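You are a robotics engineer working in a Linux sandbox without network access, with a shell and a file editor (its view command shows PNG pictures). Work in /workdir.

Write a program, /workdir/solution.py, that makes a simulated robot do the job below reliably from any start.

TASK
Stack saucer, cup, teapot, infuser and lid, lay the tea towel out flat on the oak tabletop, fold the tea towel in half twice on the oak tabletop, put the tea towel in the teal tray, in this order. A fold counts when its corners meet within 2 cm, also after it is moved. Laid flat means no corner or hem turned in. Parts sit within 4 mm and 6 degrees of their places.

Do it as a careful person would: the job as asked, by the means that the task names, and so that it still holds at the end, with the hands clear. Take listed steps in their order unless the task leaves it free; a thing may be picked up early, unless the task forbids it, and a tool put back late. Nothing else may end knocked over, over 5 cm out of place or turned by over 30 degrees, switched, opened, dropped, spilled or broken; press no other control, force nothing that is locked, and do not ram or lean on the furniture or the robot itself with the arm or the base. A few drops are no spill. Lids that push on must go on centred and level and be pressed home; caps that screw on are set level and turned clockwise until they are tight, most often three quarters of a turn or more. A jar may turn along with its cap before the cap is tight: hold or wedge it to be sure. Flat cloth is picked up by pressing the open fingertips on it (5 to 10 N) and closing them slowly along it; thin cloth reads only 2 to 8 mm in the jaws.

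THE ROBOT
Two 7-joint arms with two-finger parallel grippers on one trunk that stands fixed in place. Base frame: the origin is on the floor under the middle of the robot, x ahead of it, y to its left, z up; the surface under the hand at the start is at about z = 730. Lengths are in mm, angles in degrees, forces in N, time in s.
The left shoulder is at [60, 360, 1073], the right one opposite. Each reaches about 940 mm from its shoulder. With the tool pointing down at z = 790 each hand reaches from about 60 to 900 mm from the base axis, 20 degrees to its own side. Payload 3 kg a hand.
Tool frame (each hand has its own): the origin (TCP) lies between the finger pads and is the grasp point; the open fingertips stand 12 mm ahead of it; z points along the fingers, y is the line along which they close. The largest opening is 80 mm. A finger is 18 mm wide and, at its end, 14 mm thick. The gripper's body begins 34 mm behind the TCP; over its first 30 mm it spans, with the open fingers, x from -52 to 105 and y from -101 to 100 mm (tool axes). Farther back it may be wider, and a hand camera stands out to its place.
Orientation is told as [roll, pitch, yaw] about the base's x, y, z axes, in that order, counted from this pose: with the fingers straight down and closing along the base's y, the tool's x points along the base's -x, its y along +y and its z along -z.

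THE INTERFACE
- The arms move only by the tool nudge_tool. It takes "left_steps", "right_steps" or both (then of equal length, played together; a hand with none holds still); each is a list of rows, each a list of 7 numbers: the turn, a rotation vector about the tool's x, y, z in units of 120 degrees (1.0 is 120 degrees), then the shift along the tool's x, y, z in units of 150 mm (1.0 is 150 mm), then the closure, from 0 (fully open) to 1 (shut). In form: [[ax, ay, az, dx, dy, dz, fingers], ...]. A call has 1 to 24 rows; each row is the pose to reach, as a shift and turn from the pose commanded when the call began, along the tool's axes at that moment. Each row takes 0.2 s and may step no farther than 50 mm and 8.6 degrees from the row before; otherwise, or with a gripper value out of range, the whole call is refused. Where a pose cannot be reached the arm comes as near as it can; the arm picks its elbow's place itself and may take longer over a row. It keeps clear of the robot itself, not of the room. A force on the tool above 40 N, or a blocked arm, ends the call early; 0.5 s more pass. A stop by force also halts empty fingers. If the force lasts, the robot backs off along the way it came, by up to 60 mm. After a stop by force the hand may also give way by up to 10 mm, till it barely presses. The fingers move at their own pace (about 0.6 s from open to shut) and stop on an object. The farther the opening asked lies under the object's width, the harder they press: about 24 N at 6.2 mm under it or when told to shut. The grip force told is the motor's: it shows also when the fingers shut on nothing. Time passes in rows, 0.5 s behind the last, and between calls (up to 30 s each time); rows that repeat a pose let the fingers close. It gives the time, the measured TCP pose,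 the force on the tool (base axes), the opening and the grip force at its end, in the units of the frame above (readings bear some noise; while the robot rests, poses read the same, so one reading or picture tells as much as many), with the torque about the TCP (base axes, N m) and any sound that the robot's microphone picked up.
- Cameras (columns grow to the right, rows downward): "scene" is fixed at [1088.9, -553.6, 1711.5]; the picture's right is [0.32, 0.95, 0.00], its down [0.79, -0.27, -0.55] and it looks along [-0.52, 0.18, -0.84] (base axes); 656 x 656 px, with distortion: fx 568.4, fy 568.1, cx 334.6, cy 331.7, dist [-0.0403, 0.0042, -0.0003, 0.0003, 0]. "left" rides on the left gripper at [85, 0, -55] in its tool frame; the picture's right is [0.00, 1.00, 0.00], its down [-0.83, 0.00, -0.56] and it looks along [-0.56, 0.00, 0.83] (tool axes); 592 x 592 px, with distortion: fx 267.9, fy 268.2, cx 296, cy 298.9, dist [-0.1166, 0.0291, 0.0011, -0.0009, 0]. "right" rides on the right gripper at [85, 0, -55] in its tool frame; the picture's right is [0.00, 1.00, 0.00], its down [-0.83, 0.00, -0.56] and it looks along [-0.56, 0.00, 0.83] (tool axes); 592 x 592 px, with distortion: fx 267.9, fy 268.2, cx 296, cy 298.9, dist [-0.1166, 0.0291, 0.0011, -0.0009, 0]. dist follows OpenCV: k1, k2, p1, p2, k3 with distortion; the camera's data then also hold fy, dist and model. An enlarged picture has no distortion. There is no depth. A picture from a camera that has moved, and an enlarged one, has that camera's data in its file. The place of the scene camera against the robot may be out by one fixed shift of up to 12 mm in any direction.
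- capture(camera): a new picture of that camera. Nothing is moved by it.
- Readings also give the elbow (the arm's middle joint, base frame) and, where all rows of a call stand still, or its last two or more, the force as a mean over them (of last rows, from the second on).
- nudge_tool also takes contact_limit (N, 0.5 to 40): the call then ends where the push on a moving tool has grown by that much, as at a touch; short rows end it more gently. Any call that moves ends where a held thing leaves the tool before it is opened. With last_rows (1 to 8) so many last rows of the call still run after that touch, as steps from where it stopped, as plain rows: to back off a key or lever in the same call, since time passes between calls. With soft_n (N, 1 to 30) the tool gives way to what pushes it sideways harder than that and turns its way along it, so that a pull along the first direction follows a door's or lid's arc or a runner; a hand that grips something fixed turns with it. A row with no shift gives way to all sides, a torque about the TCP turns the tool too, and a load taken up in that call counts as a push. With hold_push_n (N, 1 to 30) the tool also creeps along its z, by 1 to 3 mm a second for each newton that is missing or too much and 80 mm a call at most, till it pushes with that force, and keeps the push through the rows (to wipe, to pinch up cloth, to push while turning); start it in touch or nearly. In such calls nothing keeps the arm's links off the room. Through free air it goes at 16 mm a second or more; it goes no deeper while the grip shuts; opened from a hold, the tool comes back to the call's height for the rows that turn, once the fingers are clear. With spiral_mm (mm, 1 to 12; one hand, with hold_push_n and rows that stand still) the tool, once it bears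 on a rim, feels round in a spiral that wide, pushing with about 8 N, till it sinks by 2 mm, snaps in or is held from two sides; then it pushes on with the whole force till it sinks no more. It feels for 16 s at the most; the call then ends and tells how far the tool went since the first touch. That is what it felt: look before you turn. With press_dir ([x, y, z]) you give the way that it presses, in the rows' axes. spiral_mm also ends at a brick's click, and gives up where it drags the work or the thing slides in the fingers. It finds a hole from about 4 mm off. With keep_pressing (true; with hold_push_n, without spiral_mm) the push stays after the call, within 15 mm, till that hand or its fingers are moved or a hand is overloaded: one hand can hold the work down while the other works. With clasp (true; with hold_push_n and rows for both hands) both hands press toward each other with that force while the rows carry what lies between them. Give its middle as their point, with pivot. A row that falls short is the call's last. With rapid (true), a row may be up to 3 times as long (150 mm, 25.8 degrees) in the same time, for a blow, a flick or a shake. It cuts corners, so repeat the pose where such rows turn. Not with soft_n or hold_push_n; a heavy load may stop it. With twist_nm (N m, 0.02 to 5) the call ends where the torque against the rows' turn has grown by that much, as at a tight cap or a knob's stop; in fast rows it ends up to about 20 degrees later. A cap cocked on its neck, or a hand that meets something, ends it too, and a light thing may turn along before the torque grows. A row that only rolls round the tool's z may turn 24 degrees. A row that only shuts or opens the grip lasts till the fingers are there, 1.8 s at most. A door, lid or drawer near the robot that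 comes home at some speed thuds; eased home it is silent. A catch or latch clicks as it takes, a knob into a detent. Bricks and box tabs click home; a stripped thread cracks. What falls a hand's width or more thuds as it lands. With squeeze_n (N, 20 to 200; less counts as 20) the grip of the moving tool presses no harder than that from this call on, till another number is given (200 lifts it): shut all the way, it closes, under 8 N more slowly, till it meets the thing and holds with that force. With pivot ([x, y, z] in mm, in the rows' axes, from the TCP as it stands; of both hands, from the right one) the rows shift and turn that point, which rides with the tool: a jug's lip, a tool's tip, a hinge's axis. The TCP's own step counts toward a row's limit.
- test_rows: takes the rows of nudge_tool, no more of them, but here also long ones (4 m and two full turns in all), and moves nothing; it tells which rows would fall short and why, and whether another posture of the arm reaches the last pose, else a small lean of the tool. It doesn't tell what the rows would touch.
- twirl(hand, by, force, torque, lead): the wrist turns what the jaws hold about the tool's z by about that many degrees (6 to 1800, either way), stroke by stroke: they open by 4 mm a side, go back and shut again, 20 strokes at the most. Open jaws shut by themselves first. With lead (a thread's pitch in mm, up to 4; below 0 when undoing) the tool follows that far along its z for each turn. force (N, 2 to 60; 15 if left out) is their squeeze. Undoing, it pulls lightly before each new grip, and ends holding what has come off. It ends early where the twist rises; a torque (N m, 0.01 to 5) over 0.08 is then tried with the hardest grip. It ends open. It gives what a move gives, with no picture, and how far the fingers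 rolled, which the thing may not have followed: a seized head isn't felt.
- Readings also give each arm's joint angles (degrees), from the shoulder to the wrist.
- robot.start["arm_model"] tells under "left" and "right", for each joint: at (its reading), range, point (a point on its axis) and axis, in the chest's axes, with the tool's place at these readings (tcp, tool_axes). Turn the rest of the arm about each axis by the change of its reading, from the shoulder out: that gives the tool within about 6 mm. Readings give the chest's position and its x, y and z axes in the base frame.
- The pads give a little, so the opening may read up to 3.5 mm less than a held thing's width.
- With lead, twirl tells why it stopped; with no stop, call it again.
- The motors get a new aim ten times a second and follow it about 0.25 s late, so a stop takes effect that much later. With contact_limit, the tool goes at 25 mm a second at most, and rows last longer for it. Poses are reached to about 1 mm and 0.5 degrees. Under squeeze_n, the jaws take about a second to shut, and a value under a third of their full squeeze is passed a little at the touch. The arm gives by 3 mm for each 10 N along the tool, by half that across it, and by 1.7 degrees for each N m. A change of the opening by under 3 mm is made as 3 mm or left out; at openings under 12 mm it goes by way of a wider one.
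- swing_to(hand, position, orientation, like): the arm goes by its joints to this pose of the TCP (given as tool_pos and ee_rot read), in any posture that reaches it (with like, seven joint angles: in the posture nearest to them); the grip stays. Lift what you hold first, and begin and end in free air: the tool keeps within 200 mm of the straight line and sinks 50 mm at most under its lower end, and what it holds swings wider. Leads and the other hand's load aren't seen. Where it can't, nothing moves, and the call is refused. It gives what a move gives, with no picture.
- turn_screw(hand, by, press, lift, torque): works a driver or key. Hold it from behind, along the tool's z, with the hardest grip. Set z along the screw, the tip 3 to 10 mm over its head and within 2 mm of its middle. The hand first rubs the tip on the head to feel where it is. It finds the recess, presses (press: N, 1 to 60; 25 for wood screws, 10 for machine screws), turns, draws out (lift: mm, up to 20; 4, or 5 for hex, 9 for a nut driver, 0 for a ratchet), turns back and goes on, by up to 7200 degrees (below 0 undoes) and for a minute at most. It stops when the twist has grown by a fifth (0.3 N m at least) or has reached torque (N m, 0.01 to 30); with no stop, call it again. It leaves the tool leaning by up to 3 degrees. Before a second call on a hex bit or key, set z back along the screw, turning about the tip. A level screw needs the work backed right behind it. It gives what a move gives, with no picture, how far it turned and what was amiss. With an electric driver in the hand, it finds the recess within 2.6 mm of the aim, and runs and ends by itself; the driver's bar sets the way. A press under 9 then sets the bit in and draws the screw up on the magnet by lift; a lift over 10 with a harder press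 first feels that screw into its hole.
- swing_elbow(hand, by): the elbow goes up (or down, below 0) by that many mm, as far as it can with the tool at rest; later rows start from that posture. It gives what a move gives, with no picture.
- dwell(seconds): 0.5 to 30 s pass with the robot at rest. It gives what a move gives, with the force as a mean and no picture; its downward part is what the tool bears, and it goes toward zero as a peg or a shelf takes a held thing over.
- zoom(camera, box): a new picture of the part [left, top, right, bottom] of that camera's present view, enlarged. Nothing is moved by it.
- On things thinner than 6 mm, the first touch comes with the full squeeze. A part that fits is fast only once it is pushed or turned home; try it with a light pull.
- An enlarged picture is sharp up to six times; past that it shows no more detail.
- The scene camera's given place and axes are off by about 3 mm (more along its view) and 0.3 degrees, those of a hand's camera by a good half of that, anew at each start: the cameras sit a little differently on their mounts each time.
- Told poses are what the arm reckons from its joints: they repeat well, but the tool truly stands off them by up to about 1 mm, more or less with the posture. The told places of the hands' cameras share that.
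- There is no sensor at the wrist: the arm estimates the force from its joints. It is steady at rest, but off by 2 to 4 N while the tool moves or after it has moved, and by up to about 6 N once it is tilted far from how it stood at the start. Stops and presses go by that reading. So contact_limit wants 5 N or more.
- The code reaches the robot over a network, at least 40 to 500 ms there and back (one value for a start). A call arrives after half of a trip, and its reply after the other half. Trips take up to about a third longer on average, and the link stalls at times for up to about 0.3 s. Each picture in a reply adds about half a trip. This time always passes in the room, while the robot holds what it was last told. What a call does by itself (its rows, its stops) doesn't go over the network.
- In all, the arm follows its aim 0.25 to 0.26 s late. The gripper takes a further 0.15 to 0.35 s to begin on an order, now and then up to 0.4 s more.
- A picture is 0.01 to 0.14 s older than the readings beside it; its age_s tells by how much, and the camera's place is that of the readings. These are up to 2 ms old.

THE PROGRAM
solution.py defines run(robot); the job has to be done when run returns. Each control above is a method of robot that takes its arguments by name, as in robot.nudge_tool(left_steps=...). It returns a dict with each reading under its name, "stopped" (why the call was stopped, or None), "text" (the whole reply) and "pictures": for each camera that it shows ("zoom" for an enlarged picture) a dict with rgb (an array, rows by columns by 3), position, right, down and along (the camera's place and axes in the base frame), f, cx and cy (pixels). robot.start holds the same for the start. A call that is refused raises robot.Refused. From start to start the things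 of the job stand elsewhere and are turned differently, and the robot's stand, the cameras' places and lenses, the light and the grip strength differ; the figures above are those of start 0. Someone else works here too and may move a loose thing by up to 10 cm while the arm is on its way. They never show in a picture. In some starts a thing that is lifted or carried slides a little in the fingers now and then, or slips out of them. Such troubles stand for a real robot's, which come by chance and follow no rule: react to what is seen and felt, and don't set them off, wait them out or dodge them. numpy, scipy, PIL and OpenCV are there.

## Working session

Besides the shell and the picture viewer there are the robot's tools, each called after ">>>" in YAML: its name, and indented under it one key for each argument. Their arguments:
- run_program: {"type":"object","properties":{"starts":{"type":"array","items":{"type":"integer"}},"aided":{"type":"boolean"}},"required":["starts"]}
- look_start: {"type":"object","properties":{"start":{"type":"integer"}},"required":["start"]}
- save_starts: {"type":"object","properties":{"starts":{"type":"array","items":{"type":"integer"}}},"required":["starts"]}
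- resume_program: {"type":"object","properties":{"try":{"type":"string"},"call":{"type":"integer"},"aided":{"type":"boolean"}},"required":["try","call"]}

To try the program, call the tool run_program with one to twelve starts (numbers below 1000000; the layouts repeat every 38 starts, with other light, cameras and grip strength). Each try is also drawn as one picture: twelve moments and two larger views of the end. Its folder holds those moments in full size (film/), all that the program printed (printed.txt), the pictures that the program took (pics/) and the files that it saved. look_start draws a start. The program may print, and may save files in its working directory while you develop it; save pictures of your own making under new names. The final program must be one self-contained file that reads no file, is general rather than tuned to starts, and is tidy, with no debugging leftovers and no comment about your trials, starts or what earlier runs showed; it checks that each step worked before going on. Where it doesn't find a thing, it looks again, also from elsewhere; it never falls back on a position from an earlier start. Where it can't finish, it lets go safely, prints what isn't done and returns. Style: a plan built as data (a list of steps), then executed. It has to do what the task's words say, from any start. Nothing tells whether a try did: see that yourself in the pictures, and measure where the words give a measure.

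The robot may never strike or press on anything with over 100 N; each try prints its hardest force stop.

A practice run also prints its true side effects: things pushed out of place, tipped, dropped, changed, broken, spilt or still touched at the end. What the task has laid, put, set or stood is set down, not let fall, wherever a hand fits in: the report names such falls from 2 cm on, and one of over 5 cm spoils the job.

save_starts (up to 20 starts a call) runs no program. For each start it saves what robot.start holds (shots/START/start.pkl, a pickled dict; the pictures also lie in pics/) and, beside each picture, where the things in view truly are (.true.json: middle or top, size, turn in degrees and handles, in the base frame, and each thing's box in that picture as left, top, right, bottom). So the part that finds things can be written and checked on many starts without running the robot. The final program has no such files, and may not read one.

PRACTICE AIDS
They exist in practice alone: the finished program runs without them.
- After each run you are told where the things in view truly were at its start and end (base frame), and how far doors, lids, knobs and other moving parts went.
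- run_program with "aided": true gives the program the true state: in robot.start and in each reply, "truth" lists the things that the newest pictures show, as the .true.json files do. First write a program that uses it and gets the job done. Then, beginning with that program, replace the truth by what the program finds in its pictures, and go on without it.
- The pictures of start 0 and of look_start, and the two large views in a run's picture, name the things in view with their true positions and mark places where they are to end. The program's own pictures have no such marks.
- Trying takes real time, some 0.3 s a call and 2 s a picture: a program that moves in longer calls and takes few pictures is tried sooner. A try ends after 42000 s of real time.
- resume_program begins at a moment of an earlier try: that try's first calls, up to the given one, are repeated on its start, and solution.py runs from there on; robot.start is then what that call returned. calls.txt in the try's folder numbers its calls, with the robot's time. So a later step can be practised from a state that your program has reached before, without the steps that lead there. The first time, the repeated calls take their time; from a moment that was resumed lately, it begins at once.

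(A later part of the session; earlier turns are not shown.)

```bash
cd /workdir; ls dev; cat dev/b.sh; wc -l dev/*.py; cat dev/mock.py
```

```text
air.py
b.sh
b062
b063
b064
b069
b078
c1.py
cloth.py
cloth_061.py
core.py
crop.py
dbg.py
dev_main.py
e1.py
e10.py
e11.py
e12.py
e13.py
e14.py
e2.py
e20.py
e21.py
e22.py
e23.py
e24.py
e25.py
e26.py
e27.py
e28.py
e29.py
e3.py
e30.py
e31.py
e32.py
e33.py
e34.py
e35.py
e4.py
e40.py
e41.py
e42.py
e43.py
e44.py
e45.py
e46.py
e47.py
e5.py
e6.py
e7.py
e8.py
e9.py
ex.py
f1.py
fake.py
fold.py
fold_061.py
hooks.py
ik.py
job.py
k.txt
ld.py
lib0.py
m.sh
m1.py
m2.py
main.py
mock.py
mont.py
p1.py
p10.py
p11.py
p12.py
p13.py
p14.py
p15.py
p2.py
p3.py
p4.py
p5.py
p6.py
p7.py
p8.py
p9.py
plan1.py
plan2.py
plan3.py
poses.py
s.sh
show.py
sight.py
stack.py
summ.py
summ2.py
tea.py
top.py
towel.py
towel_061.py
towel_oldfold.py
tv.py
x.sh
x27.py
x28.py
x29.py
#!/bin/bash
cd /workdir/dev; cat core.py sight.py tea.py job.py stack.py cloth.py towel.py fold.py main.py dbg.py poses.py hooks.py ${1:-dev_main}.py > ../solution.py; python -c "import ast;ast.parse(open('../solution.py').read())"
    26 dev/air.py
    12 dev/c1.py
   481 dev/cloth.py
   382 dev/cloth_061.py
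   422 dev/core.py
    11 dev/crop.py
    72 dev/dbg.py
     6 dev/dev_main.py
    12 dev/e1.py
    22 dev/e10.py
    19 dev/e11.py
    18 dev/e12.py
    11 dev/e13.py
    34 dev/e14.py
    48 dev/e2.py
    45 dev/e20.py
    15 dev/e21.py
    22 dev/e22.py
    19 dev/e23.py
    25 dev/e24.py
    57 dev/e25.py
    83 dev/e26.py
    96 dev/e27.py
   107 dev/e28.py
   105 dev/e29.py
    42 dev/e3.py
    25 dev/e30.py
     7 dev/e31.py
    18 dev/e32.py
    25 dev/e33.py
    25 dev/e34.py
    57 dev/e35.py
    20 dev/e4.py
    41 dev/e40.py
    33 dev/e41.py
    33 dev/e42.py
    45 dev/e43.py
    29 dev/e44.py
    38 dev/e45.py
    12 dev/e46.py
    34 dev/e47.py
    10 dev/e5.py
    13 dev/e6.py
    16 dev/e7.py
    19 dev/e8.py
    26 dev/e9.py
    53 dev/ex.py
    47 dev/f1.py
    34 dev/fake.py
   285 dev/fold.py
   172 dev/fold_061.py
    45 dev/hooks.py
    23 dev/ik.py
   223 dev/job.py
    36 dev/ld.py
    60 dev/lib0.py
    11 dev/m1.py
    21 dev/m2.py
    54 dev/main.py
    95 dev/mock.py
    10 dev/mont.py
    30 dev/p1.py
     9 dev/p10.py
    10 dev/p11.py
    14 dev/p12.py
    16 dev/p13.py
     8 dev/p14.py
     9 dev/p15.py
    23 dev/p2.py
    25 dev/p3.py
    10 dev/p4.py
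     9 dev/p5.py
    18 dev/p6.py
    18 dev/p7.py
     9 dev/p8.py
    16 dev/p9.py
    25 dev/plan1.py
    11 dev/plan2.py
     9 dev/plan3.py
    22 dev/poses.py
    11 dev/show.py
   128 dev/sight.py
   261 dev/stack.py
    22 dev/summ.py
    17 dev/summ2.py
   192 dev/tea.py
    25 dev/top.py
   619 dev/towel.py
   410 dev/towel_061.py
    82 dev/towel_oldfold.py
    18 dev/tv.py
    49 dev/x27.py
    60 dev/x28.py
    58 dev/x29.py
  6130 total
# smoke test of solution.py on a kinematics-free mock robot: python dev/mock.py START [-v]
import sys, pickle, json, inspect as insp, numpy as np, cv2, time
from scipy.spatial.transform import Rotation
G={'__name__':'sol'}; exec(compile(open('/workdir/solution.py').read(),'solution.py','exec'),G)
globals().update({k:G[k] for k in ('Frame','TOOL_DOWN','CAMERA_AT','CAMERA_AXES','UP','Placing','PARTS','bearing','norm','unit','at_height')})
N=int(sys.argv[1]); S=pickle.load(open('/workdir/shots/%d/start.pkl'%N,'rb')); T={}
for c in ('scene','left','right'):
    d=json.load(open('/workdir/shots/%d/pics/000_%s.true.json'%(N,c)))
    for t in (d if isinstance(d,list) else d['things']): T[t['name']]=t
t=T['oak tabletop']; TB=Frame(np.array(t.get('top',t.get('centre')),float),t['yaw']+90)
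def rect(u,v,a,b): return TB.at(u+np.array([-a,a,a,-a])/2,v+np.array([-b,-b,b,b])/2)
class Mock:
    class Refused(Exception): pass
    def __init__(s):
        s.start=dict(S,truth=list(T.values())); s.r={k:v for k,v in S.items() if k not in('pictures','truth')}; s.t=0; s.state='heap'; s.rounds=0; s.calls=0
        s.pose={h:(np.array(S[h+'_tool_pos'],float),Rotation.from_euler('xyz',S[h+'_ee_rot'],degrees=True).as_matrix()@TOOL_DOWN) for h in('left','right')}
    def reply(s,stopped=None,**k):
        for h,(p,a) in s.pose.items(): s.r[h+'_tool_pos']=p.round(2).tolist(); s.r[h+'_ee_rot']=Rotation.from_matrix(a@TOOL_DOWN).as_euler('xyz',degrees=True).round(2).tolist()
        s.r['time_s']=round(s.t,1); s.calls+=1; return dict(s.r,stopped=stopped,text='',**k)
    def frames(s): return {f.function:f.frame.f_locals for f in insp.stack(0)}
    def nudge_tool(s,**k):
        F=s.frames(); stopped=None
        for h in('left','right'):
            rows=k.get(h+'_steps')
            if not rows: continue
            R=np.array(rows); assert 1<=len(R)<=24 and R.shape[1]==7 and np.isfinite(R).all()
            assert norm(np.diff(np.vstack([np.zeros(3),R[:,3:6]*150]),axis=0)).max()<=(150.01 if k.get('rapid') else 50.01)
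            q=Rotation.from_rotvec(np.vstack([np.zeros(3),R[:,:3]*120]),degrees=True); d=(q[:-1].inv()*q[1:]).as_rotvec(degrees=True)
            assert np.all((norm(d)<(25.8 if k.get('rapid') else 8.61))|((norm(d[:,:2])<1e-3)&(norm(d)<24))),d
            p,a=s.pose[h]; r=R[-1].copy()
            if 'stretch' in F: stopped='touch'; r[3:6]*=max(0,1-(30 if F['stretch']['longest']>400 else 60)/2/norm(r[3:6]*150))
            if 'lower' in F and 'contact_limit' in k: stopped='touch'; r[3:6]*=1-F['lower']['beyond']/norm(r[3:6]*150)
            p,a=p+a@r[3:6]*150,a@q[-1].as_matrix()
            if 'hold_push_n' in k: p=at_height(p,744.)
            s.pose[h]=(p,a); w=80*(1-r[6]); part=next((f['part'] for f in F.values() if isinstance(f.get('part'),G['Part'])),None)
            s.r[h+'_width']=w if w>1 else part.jaws[1] if part and part.jaws else 2.0
            if 1<w<2.5: s.r[h+'_width']=4.3
            s.r[h+'_elbow']=G['posed_balls'](h,p,a)[8].tolist(); s.r[h+'_finger_force']=0.
            if 'lay_fold' in F: s.lay=(F['lay_fold'].get('lay'),0)
        s.t+=0.2*len(R)+0.8
        if 'release' in F and F['release']['hands']: s.dropped=s.pose[F['release']['hands'][0]][0]
        if 'spread' in F and 'stretch' in F: s.rounds+=1
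        for name in('spread','draw_onto_table','fold_across','fold_again','put_away'):
            if name in F and 'release' in F and 'move_towel' not in F: s.state=name
        return s.reply(stopped)
    def test_rows(s,**k):
        assert all(len(v)<=24 for v in k.values()); return {'text':''}
    def swing_to(s,**k): return s.reply()
    def swing_elbow(s,**k): return s.reply()
    def dwell(s,**k): return s.reply()
    def towel(s):
        F=s.frames()
        if 'take_next_corner' in F:
            f=F['take_next_corner']; tip=at_height(f['places'][max(f['places'])],730); p=at_height(f['held'],730); w=np.cross(UP,unit(p-tip))*np.sign(np.cross(p-tip,TB.u)[2])*150
            return np.array([tip,p,tip+w])
        J=G['JOB'][0]
        if 'spread' in F: return rect(-120,G['lane'](J),330,270)
        if 'gathered_width' in F: return F['gathered_width']['frame'].at(np.array([-99,99,99,-99]),np.array([-120,-120,120,120]))
        def fr(a,b): return Frame(J.towel,J.crease).at(np.array([-a,a,a,-a])/2,np.array([-b,-b,b,b])/2)
        if s.state=='draw_onto_table' and s.rounds==1: return np.array([TB.at(-276,-160),TB.at(60,-160),TB.at(116,-100),TB.at(116,110),TB.at(-276,110)])
        if s.state=='fold_across' or (s.state=='fold_again' and 'bring_within_reach' in F): return fr(199,275)
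        if s.state=='fold_again': return fr(140,198)
        if s.state=='put_away': return G['tray_frame'](J).at(np.array([-99,99,99,-99]),np.array([-70,-70,70,70]))
        if s.state=='heap': return TB.at([-70,-105,-20,80,-10],[30,-75,-40,100,70])
        return rect(-120,G['lane'](J),340,270) if s.state=='spread' else rect(-80,G['lane'](J),397,273)
    def capture(s,camera,name=None):
        pic=dict(S['pictures'][camera])
        if camera!='scene':
            p,a=s.pose[camera]; ax=CAMERA_AXES@a.T; pic.update(position=p+a@CAMERA_AT,right=ax[0],down=ax[1],along=ax[2])
        n=pic['rgb'].shape[0]; px=np.stack(np.meshgrid(np.arange(n),np.arange(n)),-1).reshape(-1,1,2).astype(np.float32)
        xy=cv2.undistortPoints(px,np.array([[pic['f'],0,pic['cx']],[0,pic['fy'],pic['cy']],[0,0,1]]),np.array(pic['dist'],float))[:,0]
        ray=np.c_[xy,np.ones(len(xy))]@np.array([pic['right'],pic['down'],pic['along']]); o=np.array(pic['position'])
        rgb=np.full((n*n,3),90,np.uint8)
        for poly,h,col in((rect(0,0,572,840),0,(185,144,98)),(rect(-71,278,350,240),14,(150,95,62)),(rect(-80,-300,250,182),35,(50,125,125)),(s.towel(),2,(190,200,70))):
            P=o+ray*((730+h-o[2])/np.minimum(ray[:,2:],-1e-3)); m=np.zeros((1500,1500),np.uint8)
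            cv2.fillPoly(m,[((poly[:,:2]+[200,900])*16).astype(np.int32)],1,shift=4); ij=np.clip(np.round(P[:,:2]+[200,900]),0,1499).astype(int)
            rgb[m[ij[:,1],ij[:,0]]>0]=col
        F=s.frames()
        if 'take_lowest_corner' in F:
            top=s.pose[F['take_lowest_corner']['holder']][0]; L=400 if F['take_short_edge']['count']==0 else 450; tip=top+[40,-30,-L]
            V=G['View'](dict(pic,rgb=np.zeros((n,n,3),np.uint8))); m=np.full((n,n,3),90,np.uint8)
            for poly in ([tip,tip+[60,60,80],tip+[0,0,200],tip+[-60,-60,80]],): cv2.fillPoly(m,[V.project(np.array(poly)).astype(np.int32)],(190,200,70))
            rgb=m
        pic['rgb']=rgb.reshape(n,n,3); return s.reply(pictures={name or camera:pic})
    def zoom(s,camera,box): return s.capture(camera,'zoom')
AT=[(-176,230),(-41,230),(47,307),(-106,353),(-193,353)]
G['search_parts']=lambda views,parts,table,taken=():{p:Placing(TB.at(*AT[PARTS.index(p)],4.),UP) for p in parts}
G['handle_heading']=lambda v,p,pl: pl.handle or TB.angle+90
G['fit_part']=lambda v,p,g,search=6.:(Placing(g.foot.copy(),g.axis,g.handle),0.7)
G['mark_match']=lambda *a,**k:0.9
G['study']=lambda job:None; G['START']=N; G['LOOP']=False; G['LIMIT']=900
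if 'log' in G:
    cv2.imwrite=lambda *a:None; G['os'].makedirs=lambda *a,**k:None; G['open']=lambda *a:open('/dev/null','wb')
    G['log']=lambda *a: print(*[(str(x)[-700:] if 'Traceback' in str(x) else str(x))[:1500 if 'Traceback' in str(x) else 200] for x in a]) if '-v' in sys.argv or any(k in ' '.join(map(str,a)) for k in('FAILED','Traceback')) else None
m=Mock(); t=time.time(); G['run'](m); print(N,'state',m.state,'sim s',round(m.t),'calls',m.calls,'cpu %.0f'%(time.time()-t))
```

```bash
cd /workdir; cat dev/fold.py
```

```text
# ---------------------------------------------------------------- folding

INSET = 21.0
RIDGE = 64.0
SCOOP_IN = 10.5
INTO_TRAY = ((135.0, 122.0), (85.0, 125.0), (18.0, 100.0), (-43.0, 55.0), (-39.0, 28.0))
PACKET = TOWEL / 2
HEADINGS = np.arange(-180.0, 180.0, 15.0)


def fold_path(low, brush):
    """The crease's way down, as distances from its end and heights. The hems first brush the table, then trail."""
    return ((low + brush + 30.0, low + 30.0), (low + brush + 10.0, low + 7.0), (low + 10.0, low - 12.0),
            (0.45 * low, 0.6 * low), (0.0, 27.0), (-45.0, 35.0))


def pinch_single(job, poses):
    """Pinches both ends of a line on one layer of cloth."""
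    if not pinch(job, poses, PLEAT):
        raise Failed("the towel's middle line was not gripped")


def pinch_double(job, poses):
    """Pinches a line on two layers: first its creased end, which is lifted so that both rise in a ridge to the open end.

    A pleat there that has not taken both layers is smoothed out and made again with a harder push.
    """
    rig, grip = job.rig, DOUBLE_PLEAT
    second, first = sorted(HANDS, key=lambda hand: poses[hand][0] @ bearing(job.crease))
    if not pinch(job, {first: poses[first]}, PLEAT):
        raise Failed("the towel's crease was not gripped")
    (p, axes), line = rig.aim[first], at_height(poses[second][0] - poses[first][0], 0.0)
    top = p + UP * RIDGE + unit(line) * (norm(line) - np.sqrt(norm(line) ** 2 - RIDGE ** 2) - 2.0)
    leant = poses_of({first: (top, yaw_of(axes)), second: stage_of(poses)[second]})[first][1]
    axes = max(axes, leant, key=lambda x: arm_gap(posed_balls(first, top, x), posed_balls(second, *poses[second])))
    rig.move(first, (top, axes), step=20.0, persist=2); miss(job, 'ridge')
    open_end = {second: poses[second]}
    touch_down(job, open_end, grip.gap)
    for push in grip.push + np.array([0.0, 4.0]):
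        if gather(job, open_end, replace(grip, push=push)):
            return
        miss(job, 'thin')
        release(job, [second], grip.narrow)
        press(job, open_end, grip.narrow, push, OPEN); miss(job, 'smoothed')
    raise Failed("the towel's middle line was not gripped")


@dataclass
class Fold:
    """How a fold is made: the pinching and how far in from each end, the way down, and the size that it gives.

    The half that comes to lie below takes the longer way round the bend at the table. Tools that are tilted toward
    the trailing cloth add a bend the other way, which evens that out.
    """
    pinching: object
    insets: tuple
    path: tuple
    size: np.ndarray
    tilt: float


FIRST_FOLD = Fold(pinch_single, (INSET, INSET), fold_path(190.0, 55.0), TOWEL / (2, 1) + 4.0, 45.0)
SECOND_FOLD = Fold(pinch_double, (INSET + 7.0, INSET - 4.0), fold_path(116.0, 85.0), PACKET[::-1] + 4.0, 55.0)


def off_free_table(job, points, margin):
    """A cost for cloth that lies at these points, near a tray or the table's edge."""
    room = np.minimum(clear_of_trays(job, points), -job.table.outside(TABLE_HALF, points))
    return lacking(room, margin, 3.0) + lacking(job.tray.outside(TRAY_HALF, points), 2.0 * margin, 5.0)


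def piece_cost(job, middles, angles, size):
    """The same for whole rectangles of this size, with their first side along the headings."""
    return np.max([off_free_table(job, middles + bearing(angles) * u * size[0] + bearing(angles + 90.0) * v * size[1], 16.0)
                   for u, v in product((-0.5, 0.0, 0.5), repeat=2)], 0)


def creasing_cost(job, middles, angles, length):
    """How badly the hands, back to back, could pinch the ends of lines of this length."""
    costs = []
    for line in (angles, angles + 180.0):
        half, places = bearing(line) * (length / 2 - INSET), at_height(middles, TABLE_Z + 22.0)
        stage = {"left": (places - half, line), "right": (places + half, line + 180.0)}
        costs.append(stage_cost(job, stage, 300.0) + sum(chatter_cost(hand, p - half * side / 3) for side, (hand, (p, _)) in zip((1, -1), stage.items())))
    return np.minimum(*costs)


def move_towel(job, frame, goal):
    """Slides the towel by its middle from one frame to another, by at most a quarter turn at a time, and looks at it there."""
    turned = wrap(goal.angle - frame.angle)
    if abs(turned) > 100.0:
        halfway = Frame(goal.centre, frame.angle + turned / 2)
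        move_towel(job, frame, halfway)
        return move_towel(job, job.outline.box(halfway.angle)[0], goal)
    slide(job, [(0.0, frame.centre, frame.angle + yaw) for yaw in (0.0, 90.0)], goal.centre - frame.centre, turned)
    job.towel, job.crease = goal.centre, goal.angle
    job.outline = see_towel(job, closely=True); miss(job, 'slid')


def check_fold(job, wanted):
    """Checks that the towel's outline is the rectangle that a fold of this size gives."""
    frame, size = job.outline.box(job.crease)
    corners, deepest = job.outline.dents(frame, size)
    note('fold', job.table.local(job.towel), job.table.local(frame.centre), frame.angle - job.table.angle, size, corners, deepest, job.outline.area / wanted.prod(), np.ptp(job.outline.edges_across(frame, 30.0 - size[0] / 2, 15.0)), 'towel'); miss(job, 'fold'); study(job)
    if np.any(np.abs(size - wanted) > (10.0, 15.0)) or max(corners.max(), deepest) > 12.5:
        raise Failed("the towel's edges do not meet")


def line_options(job, ends):
    """Costs and poses for pinching both ends of a line, at best square to it and with the hands back to back."""
    angle, options = heading(ends[1] - ends[0]), []
    ways = [[(0.3 * skew ** 2, end, angle + skew) for skew in (0.0, -9.0, 9.0, -18.0, 18.0)] for end in ends]
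    for order in (ways, ways[::-1]):
        for cost, poses in press_pairs(job, dict(zip(HANDS, order)), PLEAT.gap):
            facing = sum(np.dot(axes[:, 0], np.mean(ends, 0) - p) > 0.0 for p, axes in poses.values())
            options.append((cost + 15.0 * facing, poses))
    return options


def bring_within_reach(job, reluctance):
    """Slides the towel to where both hands can pinch its middle line, if that is so much easier than where it lies."""
    frame, size = job.outline.box(job.crease)
    middles, angles = job.table.grid(220.0, 140.0, 20.0)[:, :, None], frame.angle + np.arange(-90.0, 91.0, 15.0)
    moving = reluctance + piece_cost(job, middles, angles, size) + norm(middles - frame.centre) / 10.0 + np.abs(angles - frame.angle) / 5.0
    order = np.argsort(moving + creasing_cost(job, middles, angles, size[0]), axis=None)[RANKS[:11]]
    places = [(0.0, frame)] + [(moving[i, j, k], Frame(middles[i, j, 0], angles[k])) for i, j, k in zip(*np.unravel_index(order, moving.shape))]
    options = []
    for cost, there in places:
        if not options or cost < options[0][0] + 60.0:
            pinches = line_options(job, there.at(np.array([-1.0, 1.0]) * (size[0] / 2 - INSET), 0.0))
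            options += [(cost + min(more for more, _ in pinches), there, pinches)] if pinches else []
    for cost, there, pinches in sorted(options, key=lambda option: option[0]):
        with suppress(Stuck):
            reachable(job, sorted(pinches, key=lambda option: option[0])[:3], PLEAT.gap)
            break
    else:
        raise Failed("no place was found to fold the towel")
    note('within', cost, job.table.local(there.centre), there.angle - job.table.angle, there is frame)
    if there is not frame:
        move_towel(job, frame, there)


def plan_fold(job, way, outlook, tilt):
    """Chooses how the hands, as they stand, lay the fold down; outlook gives the costs of what follows."""
    aim, path = job.rig.aim, way.path
    line = aim["right"][0] - aim["left"][0]
    span = norm(line)
    grid = np.meshgrid(np.arange(-260.0, 201.0, 20.0), np.arange(-160.0, 141.0, 20.0), HEADINGS, (1.0, -1.0))
    u, v, angle, side = (x.ravel() for x in grid)
    grips = [yaw_of(aim[hand][1]) - heading(line) for hand in HANDS]
    lays = Lays(*job.table.at(u, v).T[:2], job.table.angle + angle, side, *grips)
    turned = np.abs(wrap(lays.angle - heading(line)))
    costs = turned / 6.0 + norm(lays.at(0.0, path[0][0]) - at_height(aim["left"][0] + line / 2, TABLE_Z)) / 25.0
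    costs += piece_cost(job, lays.at(0.0, (path[1][0] - 10.0) / 2), lays.angle, (span + 2 * INSET, path[1][0] + 10.0))
    best = np.flatnonzero((costs < 100.0) & (turned < 125.0))
    lays = lays[best]
    stages = lays.stages(span, path)
    costs = costs[best] + sum(stage_cost(job, stages[i], upright, tilt * lays.side)
                              for i, upright in ((0, 50.0), (2, 400.0), (3, 100.0), (4, 150.0), (5, 10.0))) / 2
    for hand in HANDS:
        roll = wrist_roll(hand, *stages[0][hand]) - wrist_roll(hand, aim[hand][0], yaw_of(aim[hand][1]))
        costs += IMPOSSIBLE * (np.abs(roll) > 170.0)
    costs += outlook(lays.at(0.0, way.size[0] / 2 - 20.0), lays.onward())
    lift = raised(job, HANDS, path[0][1] + 5.0)
    return lays[choose(job, "lay the fold down", costs,
                       lambda index: legs_through(job, [lift] + lays[index].stages(span, path), tilt * lays[index].side))]


def lay_fold(job, poses, lay, tilt, way):
    """Lifts the line that was pinched at these poses, till both halves hang together, and lays them down."""
    lift = {hand: (at_height(p, TABLE_Z + way.path[0][1] + 5.0), yaw) for hand, (p, yaw) in stage_of(poses).items()}
    *stages, tipping = lay.stages(norm(lift["left"][0] - lift["right"][0]), way.path)
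    convey(job, [lift], 28.0); peek(job, way)
    convey(job, [lift] + stages, 28.0, tilt * lay.side); miss(job, 'down', lay.onward())
    release(job, HANDS, 24.0, [tipping])


def fold(job, way, outlook):
    """Folds the towel on the middle line that runs along job.crease, and checks the outline that this gives."""
    frame, size = job.outline.box(job.crease)
    places = (size[0] / 2 - np.array(way.insets)) * (-1.0, 1.0)
    ends = [frame.at(u, job.outline.edges_across(frame, u * 0.8).mean()) for u in places]
    note('ends', [job.table.local(e) for e in ends], 'towel')
    poses = reachable(job, line_options(job, ends), PLEAT.gap)
    job.go(above(poses, PLEAT.gap))
    for tilt in (way.tilt, 32.0, 12.0):
        with suppress(Stuck):
            lay = plan_fold(job, way, outlook, tilt)
            break
    else:
        raise Stuck("no way was found to lay the fold down")
    note('tilt', tilt)
    way.pinching(job, poses)
    miss(job, 'pinched', heading(poses["right"][0] - poses["left"][0]) - 90.0 * lay.side)
    job.crease = float(lay.onward())
    lay_fold(job, poses, lay, tilt, way)
    job.towel = lay.at(0.0, way.size[0] / 2 - 20.0)
    job.outline = see_towel(job, closely=True)
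    check_fold(job, way.size)


def fold_across(job):
    """Folds the flat towel so that its short edges meet, at best with its far end on top, since that may curl up."""
    def outlook(middles, creases):
        return np.minimum(creasing_cost(job, middles, creases, PACKET[0]), 80.0) + 10.0 * bearing(creases) @ job.table.u + 10.0

    job.crease = job.table.angle + 90.0
    bring_within_reach(job, 160.0)
    fold(job, FIRST_FOLD, outlook)


def tray_frame(job):
    """The teal tray's frame, with v pointing to the free part of the table."""
    return Frame(job.tray.centre, job.table.angle + wrap(job.tray.angle - job.table.angle, 180.0))


def tray_hand(job):
    return min(HANDS, key=lambda hand: norm(job.tray.centre - SHOULDER[hand]))


def boarding_cost(job, middles, creases):
    """How badly packets lie for being taken by the crease and drawn into the tray."""
    tray, grips = tray_frame(job), middles + bearing(creases) * (PACKET[1] / 2 - SCOOP_IN)
    along, back, _ = np.moveaxis(tray.local(grips), -1, 0)
    cost = np.minimum(np.abs(wrap(creases - tray.angle + 90.0)) / 2.0, 25.0) + np.hypot(along, back - 170.0) / 15.0
    return cost + lacking(back, 162.0, 3.0) + np.minimum(chatter_cost(tray_hand(job), grips), 90.0) / 3


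def fold_again(job):
    """Folds the towel at right angles to its first crease."""
    bring_within_reach(job, 60.0)
    fold(job, SECOND_FOLD, partial(boarding_cost, job))


def board_tray(job, tray):
    """Takes the packet by its last crease and draws it over the rim into the tray. Tells whether it was gripped."""
    hand, (frame, size) = tray_hand(job), job.outline.box(job.crease)
    places = tray.at(np.arange(-100.0, 101.0, 20.0), 235.0)
    costs = boarding_cost(job, places, tray.angle - 90.0)
    note('boarding', boarding_cost(job, frame.centre, frame.angle), costs.min(), tray.local(frame.centre), wrap(frame.angle - tray.angle + 90.0))
    if boarding_cost(job, frame.centre, frame.angle) > costs.min() + 16.0:
        move_towel(job, frame, Frame(places[np.argmin(costs)], tray.angle - 90.0))
        frame, size = job.outline.box(job.crease)
    grip = frame.at(size[0] / 2 - SCOOP_IN, 0.0)
    along, back, _ = tray.local(grip)
    path = [tray.at(along, max(back - 60.0, 160.0), 120.0)] + [tray.at(0.0, v, h) for v, h in INTO_TRAY]

    def stages_of(poses):
        p, yaw = stage_of(poses)[hand]
        return [{hand: (p + UP * 25.0, yaw)}] + [{hand: (q, yaw + tray.angle - 90.0 - frame.angle)} for q in path]

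    options = press_poses(job, hand, [(0.0, grip, frame.angle + 90.0)], SCOOP.gap)
    poses = reachable(job, [(cost + sum(stage_cost(job, x) for x in stages_of(poses)[1:5]), poses) for cost, poses in options], SCOOP.gap)
    gripped = pinch(job, poses, SCOOP)
    miss(job, 'scoop')
    if gripped:
        convey(job, stages_of(poses), step=20.0); miss(job, 'in')
        job.towel = tray.centre
    release(job, [hand], 26.0)
    return gripped


def put_away(job):
    """Puts the packet in the tray and checks that it lies there as it was folded.

    A crease that gives no grip on all four layers has a loose outer loop, so the corners of that packet do not meet.
    """
    see_tray(job)
    tray = tray_frame(job)
    for _ in range(2):
        if board_tray(job, tray):
            break
        job.outline = see_towel(job, closely=True)
        check_fold(job, SECOND_FOLD.size)
    else:
        raise Failed("the packet was not gripped")
    job.outline = see_towel(job, closely=True)
    frame, size = job.outline.box(tray.angle - 90.0)
    note('tray', tray.local(job.outline.rim).min(0)[:2], tray.local(job.outline.rim).max(0)[:2], size, *job.outline.dents(frame, size), 'towel'); miss(job, 'tray'); study(job)
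    if tray.outside(TRAY_HALF, job.outline.rim).max() > 3.0:
        raise Failed("the towel does not lie inside the tray")
    job.crease = tray.angle - 90.0
    check_fold(job, SECOND_FOLD.size)
```

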